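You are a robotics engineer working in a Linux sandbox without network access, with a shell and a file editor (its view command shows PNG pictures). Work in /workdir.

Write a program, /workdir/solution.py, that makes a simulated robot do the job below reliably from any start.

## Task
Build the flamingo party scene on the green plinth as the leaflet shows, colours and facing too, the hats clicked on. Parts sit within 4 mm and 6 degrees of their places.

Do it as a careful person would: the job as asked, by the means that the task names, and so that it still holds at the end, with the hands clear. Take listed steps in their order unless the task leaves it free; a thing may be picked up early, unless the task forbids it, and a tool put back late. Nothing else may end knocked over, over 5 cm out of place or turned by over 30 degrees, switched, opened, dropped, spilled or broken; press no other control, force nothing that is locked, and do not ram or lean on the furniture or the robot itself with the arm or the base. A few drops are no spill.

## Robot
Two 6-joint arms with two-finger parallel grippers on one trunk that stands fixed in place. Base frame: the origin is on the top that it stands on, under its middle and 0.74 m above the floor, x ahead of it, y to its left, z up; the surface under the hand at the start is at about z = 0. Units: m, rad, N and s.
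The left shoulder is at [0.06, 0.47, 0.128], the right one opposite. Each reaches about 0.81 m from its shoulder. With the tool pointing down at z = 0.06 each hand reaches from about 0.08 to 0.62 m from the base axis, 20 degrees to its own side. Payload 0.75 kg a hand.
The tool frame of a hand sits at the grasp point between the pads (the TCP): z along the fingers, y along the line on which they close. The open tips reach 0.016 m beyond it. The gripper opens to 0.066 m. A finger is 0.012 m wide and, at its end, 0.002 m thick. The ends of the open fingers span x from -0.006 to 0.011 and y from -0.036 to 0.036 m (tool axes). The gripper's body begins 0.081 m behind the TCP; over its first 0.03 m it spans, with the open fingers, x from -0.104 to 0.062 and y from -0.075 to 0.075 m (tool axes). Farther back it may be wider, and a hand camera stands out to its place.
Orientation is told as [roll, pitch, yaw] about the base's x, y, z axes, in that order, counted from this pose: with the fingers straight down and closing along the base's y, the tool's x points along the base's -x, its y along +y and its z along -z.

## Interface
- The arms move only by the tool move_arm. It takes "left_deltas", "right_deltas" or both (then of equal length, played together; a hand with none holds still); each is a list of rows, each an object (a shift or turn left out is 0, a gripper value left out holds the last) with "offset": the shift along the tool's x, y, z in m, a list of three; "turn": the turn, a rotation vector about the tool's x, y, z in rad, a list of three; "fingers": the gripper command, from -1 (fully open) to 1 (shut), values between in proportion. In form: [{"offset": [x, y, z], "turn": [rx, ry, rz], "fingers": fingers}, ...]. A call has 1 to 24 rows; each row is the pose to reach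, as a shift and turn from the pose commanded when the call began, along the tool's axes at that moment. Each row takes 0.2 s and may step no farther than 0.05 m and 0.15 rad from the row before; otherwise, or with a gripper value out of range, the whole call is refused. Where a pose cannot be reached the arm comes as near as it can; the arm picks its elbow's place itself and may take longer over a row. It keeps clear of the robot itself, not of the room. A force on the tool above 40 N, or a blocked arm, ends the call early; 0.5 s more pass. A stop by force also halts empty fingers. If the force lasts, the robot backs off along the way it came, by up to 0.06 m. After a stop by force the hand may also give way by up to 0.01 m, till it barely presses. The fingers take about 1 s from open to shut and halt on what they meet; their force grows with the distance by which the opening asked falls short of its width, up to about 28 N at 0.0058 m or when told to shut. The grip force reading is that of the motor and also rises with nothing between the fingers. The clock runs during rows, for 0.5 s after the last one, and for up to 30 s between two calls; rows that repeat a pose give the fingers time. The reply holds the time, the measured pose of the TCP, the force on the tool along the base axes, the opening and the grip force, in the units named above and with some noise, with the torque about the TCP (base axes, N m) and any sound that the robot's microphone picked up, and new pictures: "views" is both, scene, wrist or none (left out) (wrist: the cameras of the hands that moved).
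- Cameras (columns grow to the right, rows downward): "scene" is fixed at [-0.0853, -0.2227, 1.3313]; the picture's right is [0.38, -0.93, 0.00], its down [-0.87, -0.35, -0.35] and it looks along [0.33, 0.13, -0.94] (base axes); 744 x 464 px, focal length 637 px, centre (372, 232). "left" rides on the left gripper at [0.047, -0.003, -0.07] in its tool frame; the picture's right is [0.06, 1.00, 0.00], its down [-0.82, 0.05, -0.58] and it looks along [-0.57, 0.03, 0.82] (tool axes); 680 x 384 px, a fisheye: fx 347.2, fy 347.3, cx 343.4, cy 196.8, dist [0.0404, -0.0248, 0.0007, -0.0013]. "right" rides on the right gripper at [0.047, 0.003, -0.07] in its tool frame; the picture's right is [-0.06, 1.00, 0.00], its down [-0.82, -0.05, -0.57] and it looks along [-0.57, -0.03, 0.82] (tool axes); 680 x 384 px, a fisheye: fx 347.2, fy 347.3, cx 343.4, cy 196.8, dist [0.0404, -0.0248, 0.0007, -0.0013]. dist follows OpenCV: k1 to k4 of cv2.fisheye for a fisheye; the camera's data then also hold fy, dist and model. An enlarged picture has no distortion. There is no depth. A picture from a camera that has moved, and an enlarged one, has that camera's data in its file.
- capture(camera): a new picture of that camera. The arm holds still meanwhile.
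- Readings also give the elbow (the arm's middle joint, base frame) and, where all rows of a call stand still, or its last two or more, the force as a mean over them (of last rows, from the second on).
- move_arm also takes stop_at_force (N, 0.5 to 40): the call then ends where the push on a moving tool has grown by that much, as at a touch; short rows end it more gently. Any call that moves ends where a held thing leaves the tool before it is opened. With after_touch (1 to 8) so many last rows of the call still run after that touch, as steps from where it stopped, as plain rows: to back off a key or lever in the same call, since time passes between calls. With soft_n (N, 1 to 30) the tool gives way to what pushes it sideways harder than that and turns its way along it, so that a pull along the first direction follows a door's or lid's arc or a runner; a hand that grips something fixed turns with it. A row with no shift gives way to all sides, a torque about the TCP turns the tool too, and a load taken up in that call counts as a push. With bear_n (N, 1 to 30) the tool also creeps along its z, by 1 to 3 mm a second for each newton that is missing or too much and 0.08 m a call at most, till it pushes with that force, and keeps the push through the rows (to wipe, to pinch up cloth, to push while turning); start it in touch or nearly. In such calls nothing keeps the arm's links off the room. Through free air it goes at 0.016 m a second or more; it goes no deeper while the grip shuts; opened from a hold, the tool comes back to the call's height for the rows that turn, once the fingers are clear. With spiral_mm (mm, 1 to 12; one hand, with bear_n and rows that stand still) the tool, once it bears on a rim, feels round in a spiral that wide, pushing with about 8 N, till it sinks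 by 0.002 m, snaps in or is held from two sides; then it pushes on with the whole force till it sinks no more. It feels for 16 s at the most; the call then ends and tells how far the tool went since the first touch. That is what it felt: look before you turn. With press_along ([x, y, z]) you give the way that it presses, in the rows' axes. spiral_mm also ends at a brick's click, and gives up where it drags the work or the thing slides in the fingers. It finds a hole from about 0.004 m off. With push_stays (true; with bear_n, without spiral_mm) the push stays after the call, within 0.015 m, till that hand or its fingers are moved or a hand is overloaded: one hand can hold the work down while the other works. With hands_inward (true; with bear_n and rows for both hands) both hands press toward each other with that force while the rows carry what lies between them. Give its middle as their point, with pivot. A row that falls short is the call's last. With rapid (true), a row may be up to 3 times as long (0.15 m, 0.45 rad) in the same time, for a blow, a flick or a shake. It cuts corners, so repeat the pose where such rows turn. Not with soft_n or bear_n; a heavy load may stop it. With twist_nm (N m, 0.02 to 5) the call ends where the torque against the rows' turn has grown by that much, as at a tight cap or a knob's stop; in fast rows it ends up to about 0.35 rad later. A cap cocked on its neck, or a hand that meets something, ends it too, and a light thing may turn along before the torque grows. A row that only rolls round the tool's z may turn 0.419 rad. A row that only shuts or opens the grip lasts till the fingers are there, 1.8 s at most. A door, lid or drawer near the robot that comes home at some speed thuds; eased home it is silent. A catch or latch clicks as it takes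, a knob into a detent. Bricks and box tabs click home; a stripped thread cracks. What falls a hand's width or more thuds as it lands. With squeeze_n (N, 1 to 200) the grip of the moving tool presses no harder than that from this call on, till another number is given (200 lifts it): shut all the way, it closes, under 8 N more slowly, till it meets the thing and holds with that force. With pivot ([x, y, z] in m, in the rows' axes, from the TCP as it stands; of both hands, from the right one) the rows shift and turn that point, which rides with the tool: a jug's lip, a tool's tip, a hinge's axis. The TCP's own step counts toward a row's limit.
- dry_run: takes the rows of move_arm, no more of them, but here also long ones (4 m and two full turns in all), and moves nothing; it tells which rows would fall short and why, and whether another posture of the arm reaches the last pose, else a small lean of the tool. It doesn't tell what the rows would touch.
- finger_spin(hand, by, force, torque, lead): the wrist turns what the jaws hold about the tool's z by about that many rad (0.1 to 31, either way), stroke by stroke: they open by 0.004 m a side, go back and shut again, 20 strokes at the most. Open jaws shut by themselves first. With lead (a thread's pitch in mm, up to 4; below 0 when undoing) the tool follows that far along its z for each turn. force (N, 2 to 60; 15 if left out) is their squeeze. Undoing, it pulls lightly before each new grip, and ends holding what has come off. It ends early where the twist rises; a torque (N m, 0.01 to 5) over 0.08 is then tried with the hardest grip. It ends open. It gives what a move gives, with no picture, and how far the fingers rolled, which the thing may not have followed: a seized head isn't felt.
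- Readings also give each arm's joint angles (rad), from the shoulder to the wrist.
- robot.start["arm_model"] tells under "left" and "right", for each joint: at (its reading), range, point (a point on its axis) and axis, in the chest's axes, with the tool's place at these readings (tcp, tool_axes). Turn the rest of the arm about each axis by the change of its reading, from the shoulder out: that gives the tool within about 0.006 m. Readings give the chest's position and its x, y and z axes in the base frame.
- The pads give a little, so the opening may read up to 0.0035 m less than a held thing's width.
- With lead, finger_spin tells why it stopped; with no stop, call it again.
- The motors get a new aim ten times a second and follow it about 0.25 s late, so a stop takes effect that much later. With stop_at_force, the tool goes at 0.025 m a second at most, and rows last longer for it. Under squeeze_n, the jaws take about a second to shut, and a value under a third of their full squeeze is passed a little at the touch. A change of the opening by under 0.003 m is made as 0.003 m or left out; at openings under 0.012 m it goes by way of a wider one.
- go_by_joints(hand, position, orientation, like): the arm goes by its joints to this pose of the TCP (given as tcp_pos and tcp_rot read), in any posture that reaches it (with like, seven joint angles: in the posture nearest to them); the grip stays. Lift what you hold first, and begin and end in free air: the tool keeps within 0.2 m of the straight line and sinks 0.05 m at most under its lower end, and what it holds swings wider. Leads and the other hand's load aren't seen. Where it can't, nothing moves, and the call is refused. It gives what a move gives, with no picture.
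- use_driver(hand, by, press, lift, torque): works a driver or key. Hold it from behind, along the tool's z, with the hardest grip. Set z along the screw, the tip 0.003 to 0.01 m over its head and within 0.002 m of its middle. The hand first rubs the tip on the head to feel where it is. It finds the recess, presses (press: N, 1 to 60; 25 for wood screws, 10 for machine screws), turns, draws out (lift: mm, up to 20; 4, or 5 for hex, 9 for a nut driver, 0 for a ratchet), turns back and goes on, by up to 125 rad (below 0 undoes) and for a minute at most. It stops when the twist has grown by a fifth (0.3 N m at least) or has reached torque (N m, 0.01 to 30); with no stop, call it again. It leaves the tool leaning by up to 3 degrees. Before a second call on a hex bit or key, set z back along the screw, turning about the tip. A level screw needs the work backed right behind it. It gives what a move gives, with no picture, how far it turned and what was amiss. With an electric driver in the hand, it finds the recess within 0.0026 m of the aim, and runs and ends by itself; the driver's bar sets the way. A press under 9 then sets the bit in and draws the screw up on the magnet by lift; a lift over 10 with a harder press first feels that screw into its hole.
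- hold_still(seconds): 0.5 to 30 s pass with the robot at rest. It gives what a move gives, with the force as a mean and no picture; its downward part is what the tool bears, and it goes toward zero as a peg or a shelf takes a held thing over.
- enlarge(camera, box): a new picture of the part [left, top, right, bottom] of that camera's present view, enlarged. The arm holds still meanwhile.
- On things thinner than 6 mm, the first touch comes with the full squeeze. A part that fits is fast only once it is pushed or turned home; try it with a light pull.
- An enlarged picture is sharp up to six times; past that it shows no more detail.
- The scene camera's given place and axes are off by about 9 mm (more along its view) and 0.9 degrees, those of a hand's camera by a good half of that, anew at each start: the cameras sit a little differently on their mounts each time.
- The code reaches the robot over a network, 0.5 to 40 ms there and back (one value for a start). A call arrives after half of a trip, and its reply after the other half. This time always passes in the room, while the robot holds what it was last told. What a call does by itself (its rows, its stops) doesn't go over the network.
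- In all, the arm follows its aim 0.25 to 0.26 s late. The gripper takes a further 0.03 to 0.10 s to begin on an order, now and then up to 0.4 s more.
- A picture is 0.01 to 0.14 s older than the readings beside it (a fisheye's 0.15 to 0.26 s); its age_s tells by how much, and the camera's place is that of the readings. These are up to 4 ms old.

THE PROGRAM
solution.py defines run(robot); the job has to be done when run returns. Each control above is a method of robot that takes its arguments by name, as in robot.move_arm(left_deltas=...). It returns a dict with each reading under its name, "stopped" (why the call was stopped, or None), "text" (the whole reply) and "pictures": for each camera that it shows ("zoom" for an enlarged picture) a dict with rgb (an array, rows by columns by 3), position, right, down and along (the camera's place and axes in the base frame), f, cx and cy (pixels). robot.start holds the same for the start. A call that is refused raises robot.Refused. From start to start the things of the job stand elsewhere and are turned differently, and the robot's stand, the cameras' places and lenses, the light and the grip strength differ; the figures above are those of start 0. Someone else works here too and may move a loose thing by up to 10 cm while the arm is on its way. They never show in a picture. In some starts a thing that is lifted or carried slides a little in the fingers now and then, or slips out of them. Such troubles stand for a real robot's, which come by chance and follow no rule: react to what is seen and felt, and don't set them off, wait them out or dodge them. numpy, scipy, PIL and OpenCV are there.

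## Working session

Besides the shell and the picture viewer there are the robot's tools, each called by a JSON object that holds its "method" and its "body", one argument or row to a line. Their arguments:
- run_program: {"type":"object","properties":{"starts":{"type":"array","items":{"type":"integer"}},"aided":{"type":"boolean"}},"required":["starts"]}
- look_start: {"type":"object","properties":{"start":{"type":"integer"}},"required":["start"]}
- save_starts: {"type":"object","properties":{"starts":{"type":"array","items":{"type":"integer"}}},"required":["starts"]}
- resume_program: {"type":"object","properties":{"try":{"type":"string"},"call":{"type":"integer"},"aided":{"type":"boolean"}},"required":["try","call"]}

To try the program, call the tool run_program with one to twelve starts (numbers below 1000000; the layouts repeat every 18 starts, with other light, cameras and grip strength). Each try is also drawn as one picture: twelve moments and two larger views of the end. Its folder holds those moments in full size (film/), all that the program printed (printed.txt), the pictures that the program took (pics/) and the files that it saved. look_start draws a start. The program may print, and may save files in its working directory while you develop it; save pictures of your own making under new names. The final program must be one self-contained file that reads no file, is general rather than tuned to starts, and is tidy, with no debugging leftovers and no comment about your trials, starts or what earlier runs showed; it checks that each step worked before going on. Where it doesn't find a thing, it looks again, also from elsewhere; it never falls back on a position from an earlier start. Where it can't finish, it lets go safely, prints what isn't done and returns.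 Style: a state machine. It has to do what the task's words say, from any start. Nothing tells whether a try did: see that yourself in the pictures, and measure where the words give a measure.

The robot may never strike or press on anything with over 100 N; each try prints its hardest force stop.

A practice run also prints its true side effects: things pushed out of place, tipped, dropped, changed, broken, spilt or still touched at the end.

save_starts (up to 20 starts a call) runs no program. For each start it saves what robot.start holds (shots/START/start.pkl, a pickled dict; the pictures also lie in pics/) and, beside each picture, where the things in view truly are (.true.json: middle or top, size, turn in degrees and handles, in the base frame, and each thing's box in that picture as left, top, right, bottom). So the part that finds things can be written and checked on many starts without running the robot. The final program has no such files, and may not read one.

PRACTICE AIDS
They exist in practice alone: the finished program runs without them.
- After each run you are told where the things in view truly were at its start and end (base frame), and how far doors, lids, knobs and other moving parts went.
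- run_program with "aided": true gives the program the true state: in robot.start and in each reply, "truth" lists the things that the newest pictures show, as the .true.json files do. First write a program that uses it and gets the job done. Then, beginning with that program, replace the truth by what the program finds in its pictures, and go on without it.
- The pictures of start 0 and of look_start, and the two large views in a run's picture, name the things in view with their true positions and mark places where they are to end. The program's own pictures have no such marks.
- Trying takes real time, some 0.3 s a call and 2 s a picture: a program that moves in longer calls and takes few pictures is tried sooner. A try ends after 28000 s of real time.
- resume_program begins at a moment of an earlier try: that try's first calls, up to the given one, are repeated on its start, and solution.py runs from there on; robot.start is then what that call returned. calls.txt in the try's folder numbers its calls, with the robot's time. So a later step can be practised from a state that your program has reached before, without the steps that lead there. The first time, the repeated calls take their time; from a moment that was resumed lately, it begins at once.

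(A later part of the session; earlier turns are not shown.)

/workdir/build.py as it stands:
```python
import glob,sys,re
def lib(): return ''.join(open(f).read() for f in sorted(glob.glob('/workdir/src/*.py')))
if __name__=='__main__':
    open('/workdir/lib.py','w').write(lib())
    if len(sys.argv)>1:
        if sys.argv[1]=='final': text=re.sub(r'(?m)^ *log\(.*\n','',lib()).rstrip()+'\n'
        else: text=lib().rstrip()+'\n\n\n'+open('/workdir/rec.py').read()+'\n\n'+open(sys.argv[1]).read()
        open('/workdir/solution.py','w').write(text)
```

View /workdir/viz/z_111.png

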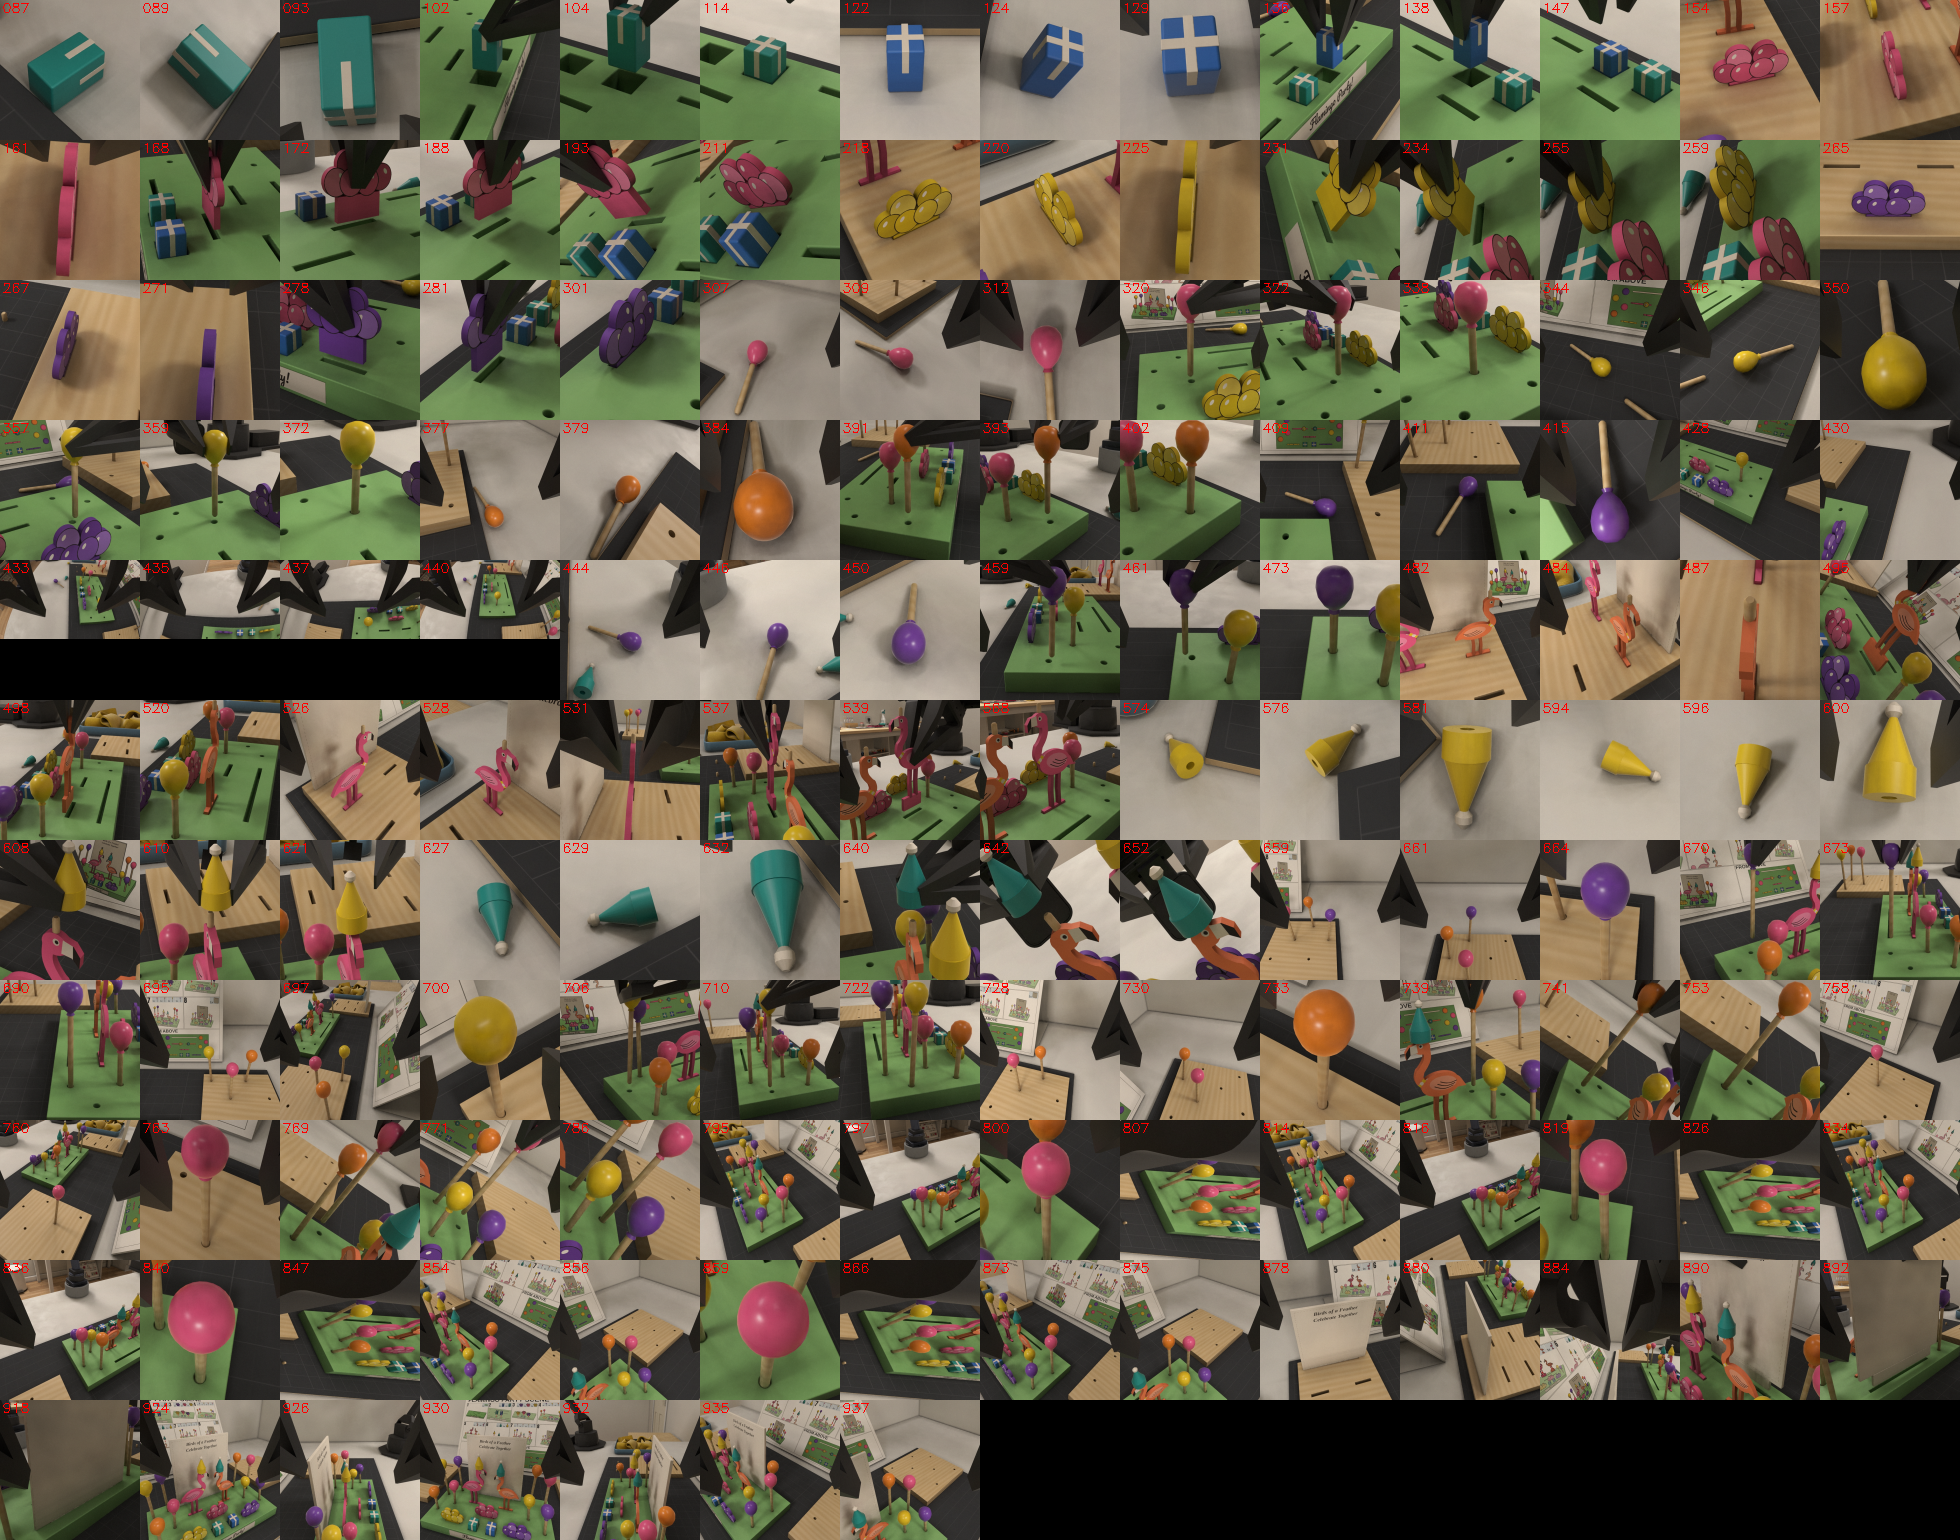

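View /workdir/viz/z_103.png

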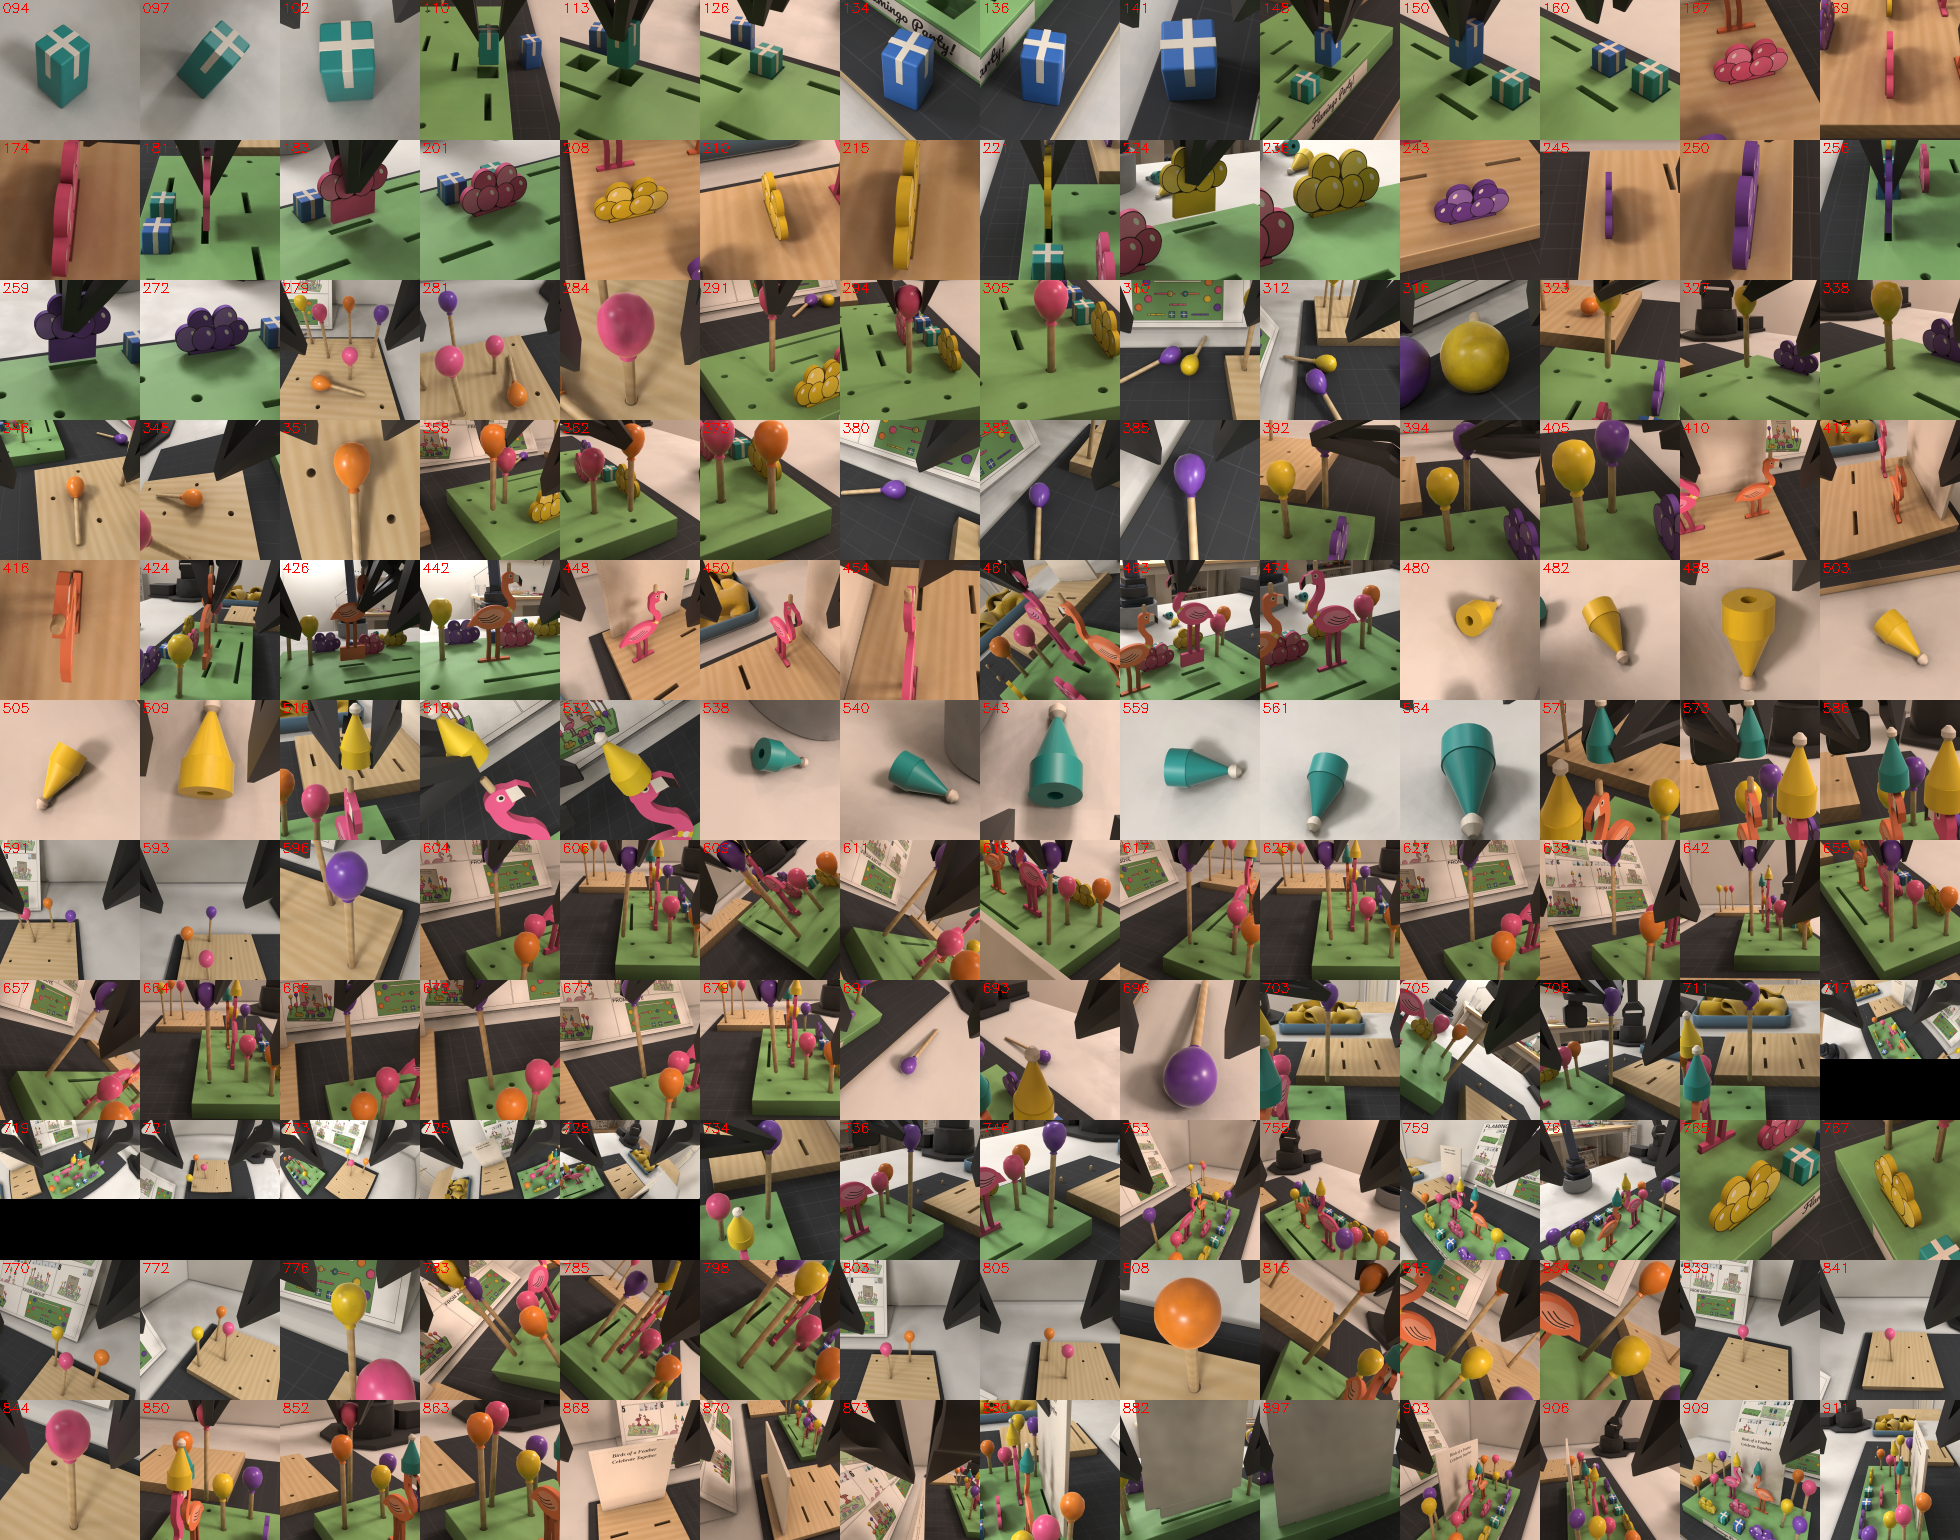

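View /workdir/viz/z_109.png

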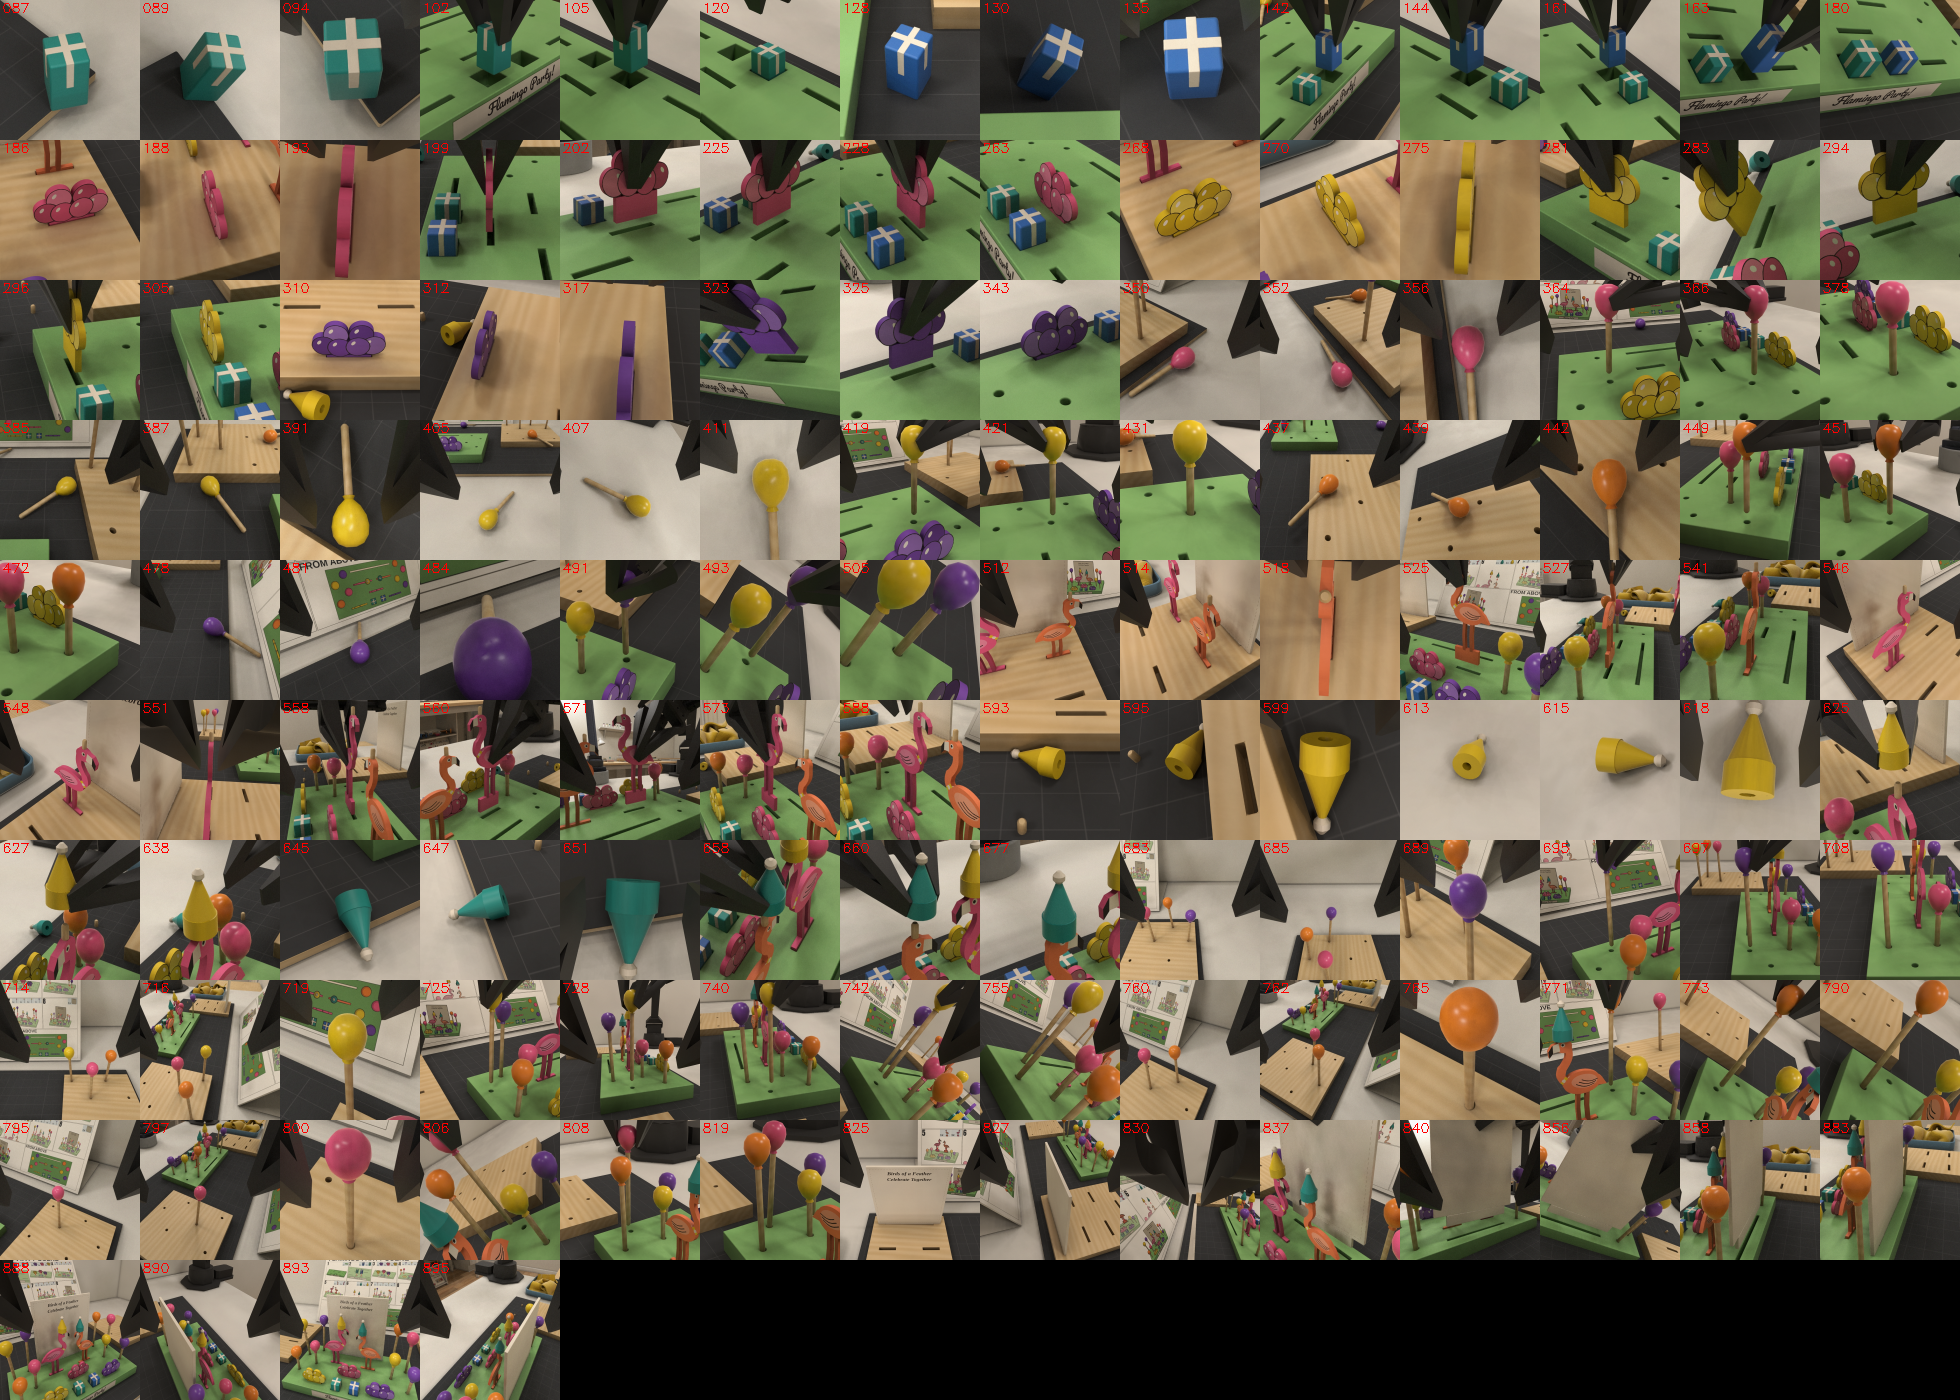

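```bash
cd /workdir && sed -n 1275,1306p solution.py; sed -n 385,405p runs/039_start111/calls.txt; cat runs/039_start111/pics/415_zoom.json; ls runs/039_start111/pics | sed -n 1,6p
```

```text
                if 6 < len(stud) < 30 and np.ptp(stud, axis=0).max() < 9 * MM:
                    ends = stud.mean(0) + np.outer((-4, 3), MM * Z)
                    self.studs = np.r_[self.studs, capsule(*ends, 2 * MM)]

    def things(self, *without):
        """The parts that are known to be somewhere, as obstacles."""
        return np.vstack([np.zeros((0, 16))] + [moved(part.T, part.shape.boxes) for part in self.parts
                                                if part.T is not None and part not in without])

    def obstacles(self, *without):
        return np.r_[self.furniture, self.things(*without)]

    def mouth(self, part):
        return (part.bearer.T if part.bearer else self.plinth) @ part.seat

    def goal(self, part):
        return self.mouth(part) @ pose(-part.shape.depth * Z)

    def in_seat(self, part, T):
        """Whether a part at the pose T is down in its seat, the right way round. A bearer may have swayed."""
        off = inv(self.goal(part)) @ T
        return bool(norm(off[:2, 3]) < (10 if part.bearer else 4) * MM and abs(off[2, 3]) < 3 * MM
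                    and off[2, 2] > np.cos(9 * DEG) and (part.shape.turns != 1 or off[0, 0] > 0.9))

    def sits_right(self, part, T):
        """The same, and that a hat has clicked on and a top-heavy part doesn't lean too far."""
        middle = apply(inv(self.goal(part)) @ T, part.shape.height / 2 * Z)[0]
        leans = part.shape.top_heavy and norm(middle[:2]) > 3.75 * MM
        return self.in_seat(part, T) and not leans and (part.clicked or part.bearer is None)

    def grounded(self, part):
        """The part's pose, lifted out of the floor where it was seen a little too low."""
385 710.3 s move_arm
386 713.9 s move_arm
387 713.9 s capture
388 717.7 s move_arm
389 717.7 s capture
390 719.3 s move_arm
391 719.3 s capture
392 723.1 s move_arm
393 723.1 s capture
394 726.3 s move_arm
395 727.6 s go_by_joints
396 731.7 s move_arm
397 731.7 s enlarge
398 735.5 s move_arm
399 735.5 s enlarge
400 737.7 s move_arm
401 743.1 s move_arm
402 745.5 s move_arm
403 745.5 s enlarge
404 750.4 s move_arm
405 751.5 s move_arm
{"position": [0.4184, -0.187, 0.1466], "right": [-0.8254, 0.541, 0.1609], "down": [0.5645, 0.7901, 0.2393], "along": [0.0023, 0.2884, -0.9575], "f": 1062.9, "cx": 376.9, "cy": 539.7, "age_s": 0.192}000_left.json
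000_left.png
000_right.json
000_right.png
000_scene.json
000_scene.png
```

```bash
cd /workdir; sed -n 535,570p runs/039_start103/calls.txt | tr '\n' ';'; python3 - <<'EOF'
import cv2,numpy as np
d='/workdir/runs/039_start103/film/'
ims=[cv2.imread(d+f) for f in ('00_0s.png','07_786s.png','08_920s.png','09_1139s.png','10_1332s.png','11_1576s.png')]
print(ims[0].shape)
cv2.imwrite('/workdir/viz/a.png',np.vstack([np.hstack(ims[i:i+2]) for i in (0,2,4)]))
EOF
cat tools.py | head -60
```

```text
535 992.6 s move_arm;536 994.4 s move_arm;537 996.7 s move_arm;538 996.7 s enlarge;539 1000.3 s move_arm;540 1000.3 s enlarge;541 1002.3 s move_arm;542 1006.8 s move_arm;543 1006.8 s enlarge;544 1009.0 s move_arm;545 1010.1 s move_arm;546 1011.8 s move_arm;547 1013.6 s move_arm;548 1018.6 s move_arm;549 1022.1 s move_arm;550 1022.1 s enlarge;551 1025.9 s move_arm;552 1025.9 s enlarge;553 1027.7 s move_arm;554 1030.4 s move_arm;555 1030.4 s enlarge;556 1034.5 s move_arm;557 1034.5 s enlarge;558 1036.2 s move_arm;559 1041.9 s move_arm;560 1042.7 s move_arm;561 1042.7 s enlarge;562 1046.4 s move_arm;563 1046.4 s enlarge;564 1048.3 s move_arm;565 1050.0 s move_arm;566 1050.9 s move_arm;567 1052.0 s move_arm;568 1052.9 s move_arm;569 1054.5 s move_arm;570 1056.7 s move_arm;(400, 640, 3)
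import sys,pickle,glob,json,time,os; sys.path.insert(0,'/workdir')
import build; open('/workdir/lib.py','w').write(build.lib()); exec(compile(build.lib(),'/workdir/lib.py','exec'))
os.path.exists('/workdir/viz/a.png') and os.remove('/workdir/viz/a.png')
np.set_printoptions(precision=2,suppress=True,linewidth=200)
def unpack(o):
    o=dict(o)
    if 'pictures' in o: o['pictures']={c:{**p,'rgb':cv2.imdecode(p['rgb'],1) if p['rgb'].ndim<3 else p['rgb']} for c,p in o['pictures'].items()}
    return o
def load(d): return [(n,k,unpack(o),t) for n,k,o,t in pickle.load(open(d+'/log.pkl','rb'))]
class Fake:
    Refused=KeyError
    def __init__(s,start): s.start=start
def arms_of(start):
    r=Fake(start);A={n:Arm(r,n) for n in SHOULDERS};A['left'].other=A['right'];A['right'].other=A['left'];return A
def tile(ims,cols,w=None,f='viz/a.png'):
    ims=[np.clip(i,0,255).astype('u1') for i in ims]
    if w: ims=[cv2.resize(i,(w,int(i.shape[0]*w/i.shape[1])),interpolation=cv2.INTER_AREA if w<i.shape[1] else cv2.INTER_CUBIC) for i in ims]
    H=max(i.shape[0] for i in ims);W=max(i.shape[1] for i in ims)
    ims=[np.pad(i,((0,H-i.shape[0]),(0,W-i.shape[1]),(0,0))) for i in ims]
    while len(ims)%cols: ims.append(ims[0]*0)
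    cv2.imwrite('/workdir/'+f,np.vstack([np.hstack(ims[i:i+cols]) for i in range(0,len(ims),cols)])[:,:,::-1])
def sdir(i): return '/workdir/runs/%s_start%d'%('012' if i<3 else '013' if i<15 else '014',i)
def survey(i):
    L=load(sdir(i));A=arms_of(L[0][2]);V=[];truth={}
    for n,k,o,t in L:
        for a in A.values(): a.read(o) if 'left_tcp_pos' in o else 0
        if t=='view':
            for c,p in o['pictures'].items(): V.append(View(A[c],p))
        for th in o.get('truth',[]): truth[(th['name'],tuple(np.round(th['centre'],2)))]=th
    return A,V,list(truth.values())
def calibrated(i):
    A,V,truth=survey(i);f='/workdir/cache/cal%d.pkl'%i
    if not os.path.exists(f):
        os.makedirs('/workdir/cache',exist_ok=True);P=calibrate(list(A.values()),V)
        pickle.dump((P,{n:(a.offsets,a.mount,a.base,a.blind,a.gains) for n,a in A.items()}),open(f,'wb'))
    P,C=pickle.load(open(f,'rb'))
    for n,a in A.items(): a.offsets,a.mount,a.base,a.blind,a.gains=C[n]
    for v in V: v.place();v.develop()
    return A,V,P,truth
def mosaic(V,O,U,W,ur,wr,s=1.):
    w,u=np.meshgrid(np.arange(wr[1],wr[0],-s),np.arange(ur[0],ur[1],s),indexing='ij')
    Xs=O+(u[...,None]*U+w[...,None]*W)*MM;st=[]
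    for v in V:
        c=v.sample(v.project(Xs));c[~v.covers(Xs)|(norm(Xs-v.eye,axis=-1)>.5)]=np.nan;st.append(c.astype('f2'))
    st=np.sort(np.array(st),0);n=np.isfinite(st).sum(0)
    return np.nan_to_num(np.take_along_axis(st,(np.maximum(n-1,0)//2)[None],0)[0].astype('f4'))
def grid(im,ur,wr,s,g=10,lab=2):
    im=np.ascontiguousarray(np.clip(im,0,255).astype('u1'));ov=im.copy()
    for a in range(int(np.ceil(ur[0]/g))*g,int(ur[1])+1,g):
        x=int(round((a-ur[0])/s));cv2.line(ov,(x,0),(x,9999),(0,255,255),1)
        if a%(lab*g)==0:[cv2.putText(i,str(a),(x+1,12),0,.4,(255,0,0)) for i in (im,ov)]
    for a in range(int(np.ceil(wr[0]/g))*g,int(wr[1])+1,g):
        y=int(round((wr[1]-a)/s));cv2.line(ov,(0,y),(9999,y),(0,255,255),1)
        if a%(lab*g)==0:[cv2.putText(i,str(a),(1,y-1),0,.4,(255,0,0)) for i in (im,ov)]
    return cv2.addWeighted(im,.75,ov,.25,0)
def rect(V,O,U,W,ur,wr,s,g=10,gam=1): return grid(255*(mosaic(V,np.array(O),np.array(U),np.array(W),ur,wr,s)/255)**gam,ur,wr,s,g)
def zooms(d,A): return [View(A[k['camera']],o['pictures']['zoom']) for n,k,o,t in load(d) if n=='enlarge']

import copy
def scene_of(i,fresh=False):
```

View /workdir/viz/a.png

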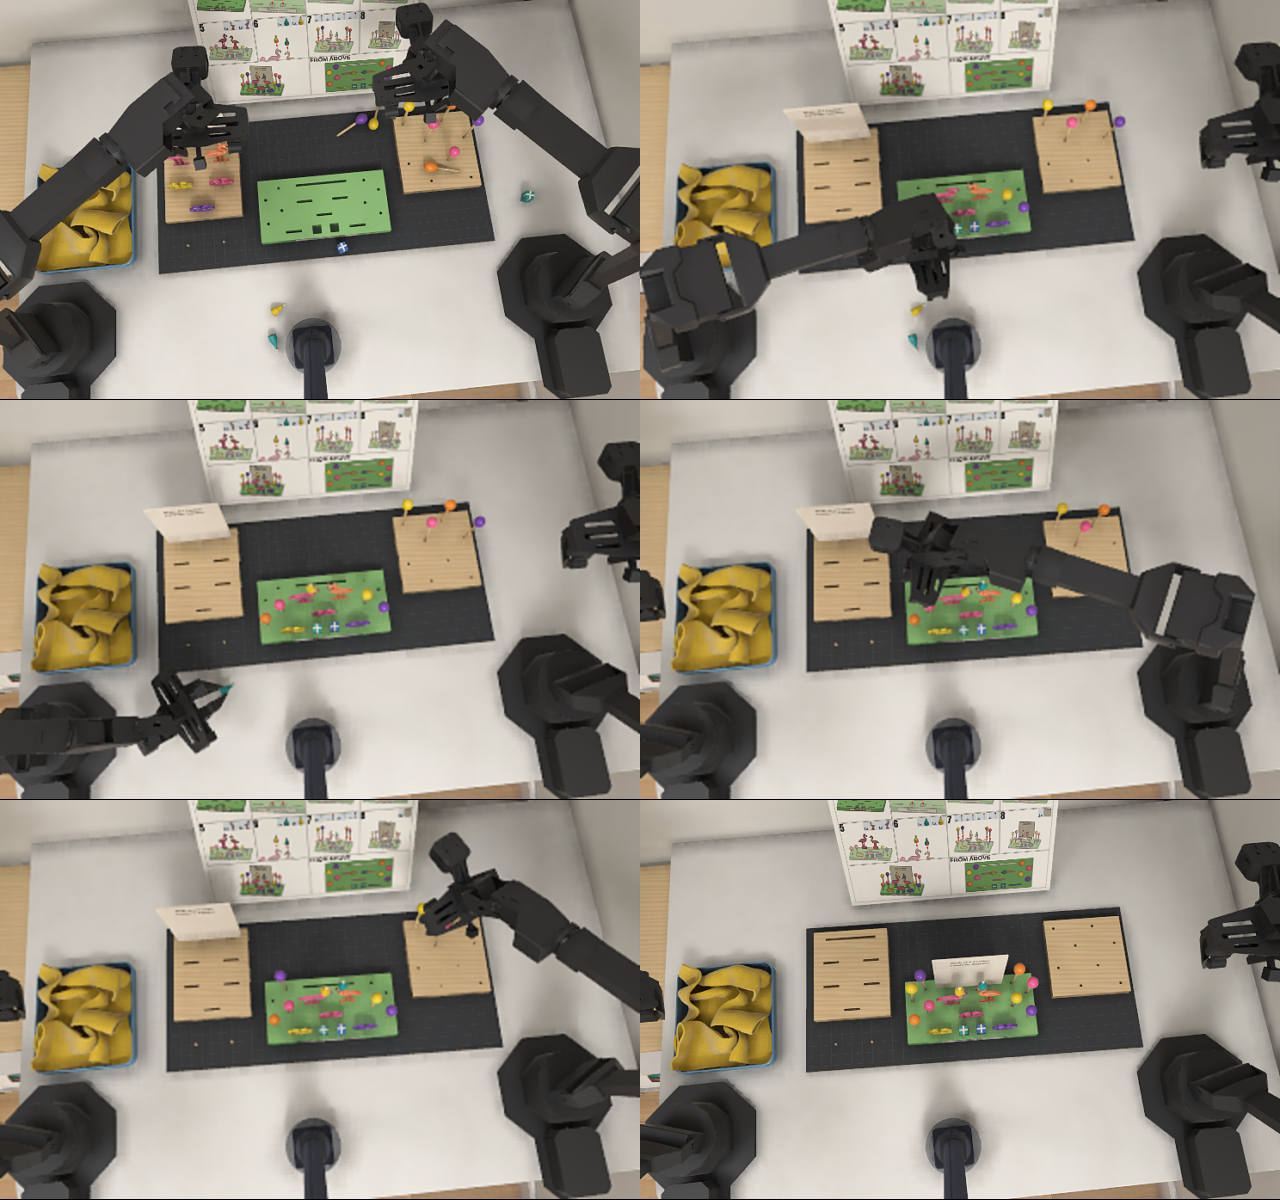

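```bash
cd /workdir && export OMP_NUM_THREADS=1 OPENBLAS_NUM_THREADS=1; sed -n 60,140p tools.py; grep -n "purple tall" runs/036_start85/dev.txt | head; cat exp/full.py; cat exp/probe3.py; ls runs | grep -E "start(13|31|49|67|85|103)($|_)"
```

```text
def scene_of(i,fresh=False):
    A,V,P,tr=calibrated(i);f='/workdir/cache/scene%d.pkl'%i
    if fresh or not os.path.exists(f):
        S=Scene(P,V);pickle.dump({k:v for k,v in S.__dict__.items() if k!='parts'},open(f,'wb'))
    S=Scene.__new__(Scene);S.studs=np.zeros((0,16));S.__dict__.update(pickle.load(open(f,'rb')));S.parts=kit()
    g='/workdir/cache/parts%d.pkl'%i
    if os.path.exists(g):
        for p,T in zip(S.parts[:9]+S.parts[9:11][::-1]+S.parts[11:],pickle.load(open(g,"rb"))): p.T=T
    return A,V,S,tr
def overlay(v,parts,crop=None,size=300,T=None):
    """draws outlines; crop=(point,half metres)"""
    im=v.rgb;o=np.zeros(2);k=1.
    if crop is not None:
        c=v.project(crop[0]);h=crop[1]/v.pixel_size(crop[0]);o=c-h;k=size/(2*h)
        im=cv2.warpAffine(im,np.array([[k,0,-k*o[0]],[0,k,-k*o[1]]]),(size,size),flags=cv2.INTER_CUBIC)
    im=im.copy()
    for p in parts:
        if p.T is None and T is None: continue
        pts=outline(p.shape,p.T if T is None else T,v,4/k)[0]
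        for u in (v.project(pts)-o)*k:
            if abs(u).max()<5000: cv2.circle(im,(int(u[0]*8),int(u[1]*8)),7,(255,0,0) if p.colour in('teal','blue','beige','purple') else (0,0,255),-1,cv2.LINE_AA,3)
    return im[::-1,::-1]
exec(compile(open('/workdir/rec.py').read(),'/workdir/rec.py','exec'))
def rundir(n,s=None): return sorted(glob.glob('/workdir/runs/%03d_start%s*'%(n,'' if s is None else s)),key=len)[0]
def calls(d): return pickle.load(open(d+'/log.pkl','rb'))
def state(d,call,name='*'): return restore(sorted(glob.glob('%s/s%04d_%s.pkl'%(d,call,name)),key=os.path.getmtime)[0],None)[0]
def views_in(d,job,lo,hi):
    """views rebuilt from the pictures of this try's own calls lo..hi (1-based index in log.pkl)"""
    V=[];L=calls(d);A={a.side:a for a in job.arms};files=[f for f in sorted(glob.glob(d+'/pics/*.png'),key=lambda f:int(os.path.basename(f).split('_')[0])) if int(os.path.basename(f).split('_')[0])>0]
    files=files[len(files)-sum(len(o.get('pictures',{})) for n,k,o,t in L):];j=0
    for i,(n,k,o,t) in enumerate(L,1):
        if 'left_tcp_pos' in o and i<=hi:
            for a in job.arms: a.read(o)
        for c,p in o.get('pictures',{}).items():
            f=files[j];j+=1
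            if lo<=i<=hi and k['camera']!='scene': V.append(View(A[k['camera']],{**p,'rgb':cv2.imread(f)[:,:,::-1]}))
    return V
def draw_rims(v,S,im=None):
    im=v.rgb.copy() if im is None else im
    for u in v.project(apply(S.plinth,RIMS)):
        if abs(u).max()<5000: cv2.circle(im,(int(u[0]*8),int(u[1]*8)),7,(255,0,255),-1,cv2.LINE_AA,3)
    return im
def show(job,parts=None,views=None,rims=True):
    ims=[]
    for v in views or job.views:
        im=np.ascontiguousarray(overlay(v,parts or [job.part])[::-1,::-1])
        ims.append((draw_rims(v,job.scene,im) if rims else im)[::-1,::-1])
    return ims
def after(run,s,call,name='recover'):
    """the first saved state of that name after the call"""
    f=[x for x in sorted(glob.glob(rundir(run,s)+'/s*_%s.pkl'%name)) if int(os.path.basename(x)[1:5])>call][0]
    return restore(f,None)[0]
def log(*a): print(*[round(x,3) if isinstance(x,float) else x for x in a])
10:found purple tall balloon 0.803 [ 378.72 -345.75  110.68] [-0.01 -0.02  1.  ]
427:== 591 locate purple tall balloon t=1113 cpu=73
428:found purple tall balloon 0.753 [ 374.36 -348.    111.25] [-0.05 -0.05  1.  ]
429:== 600 plan purple tall balloon t=1132 cpu=73
431:== 600 approach purple tall balloon t=1132 cpu=74
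433:== 603 grasp purple tall balloon t=1139 cpu=74
436:== 606 carry purple tall balloon t=1144 cpu=74
437:== 607 measure purple tall balloon t=1149 cpu=74
439:== 611 insert purple tall balloon t=1157 cpu=75
444:== 615 lean purple tall balloon t=1162 cpu=75
RESUME=None
def main(robot):
    if RESUME: job,name=restore(RESUME,robot);state=getattr(job,name);[a.read(robot.start) for a in job.arms]
    else: job=Job(robot);state=job.survey
    while state:
        try: state=step(job,state,robot)
        except Setback as s:
            log('!! SETBACK',s);state=job.after(s)
        except (ValueError, IndexError, cv2.error) as e:
            log('!! SETBACK EXC',repr(e),traceback.format_exc());state=job.after(Setback(f"a reckoning failed: {e}"))
        if job.setbacks>25 and state and not job.finishing: state=job.finish
    if job.scene: save((job,'choose',CALLS[0]),'s%04d_end.pkl'%CALLS[0]);log('END setbacks %.1f'%job.setbacks)
    job.report()
def main(robot):
    s=robot.start
    print(s['text'][:900])
    o=robot.capture(camera="scene");pickle.dump((s,o),open('scene.pkl','wb'))
013_start13
028_start49
029_start67
034_start85
035_start13
036_start85
037_start85
038_start85
039_start103
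```

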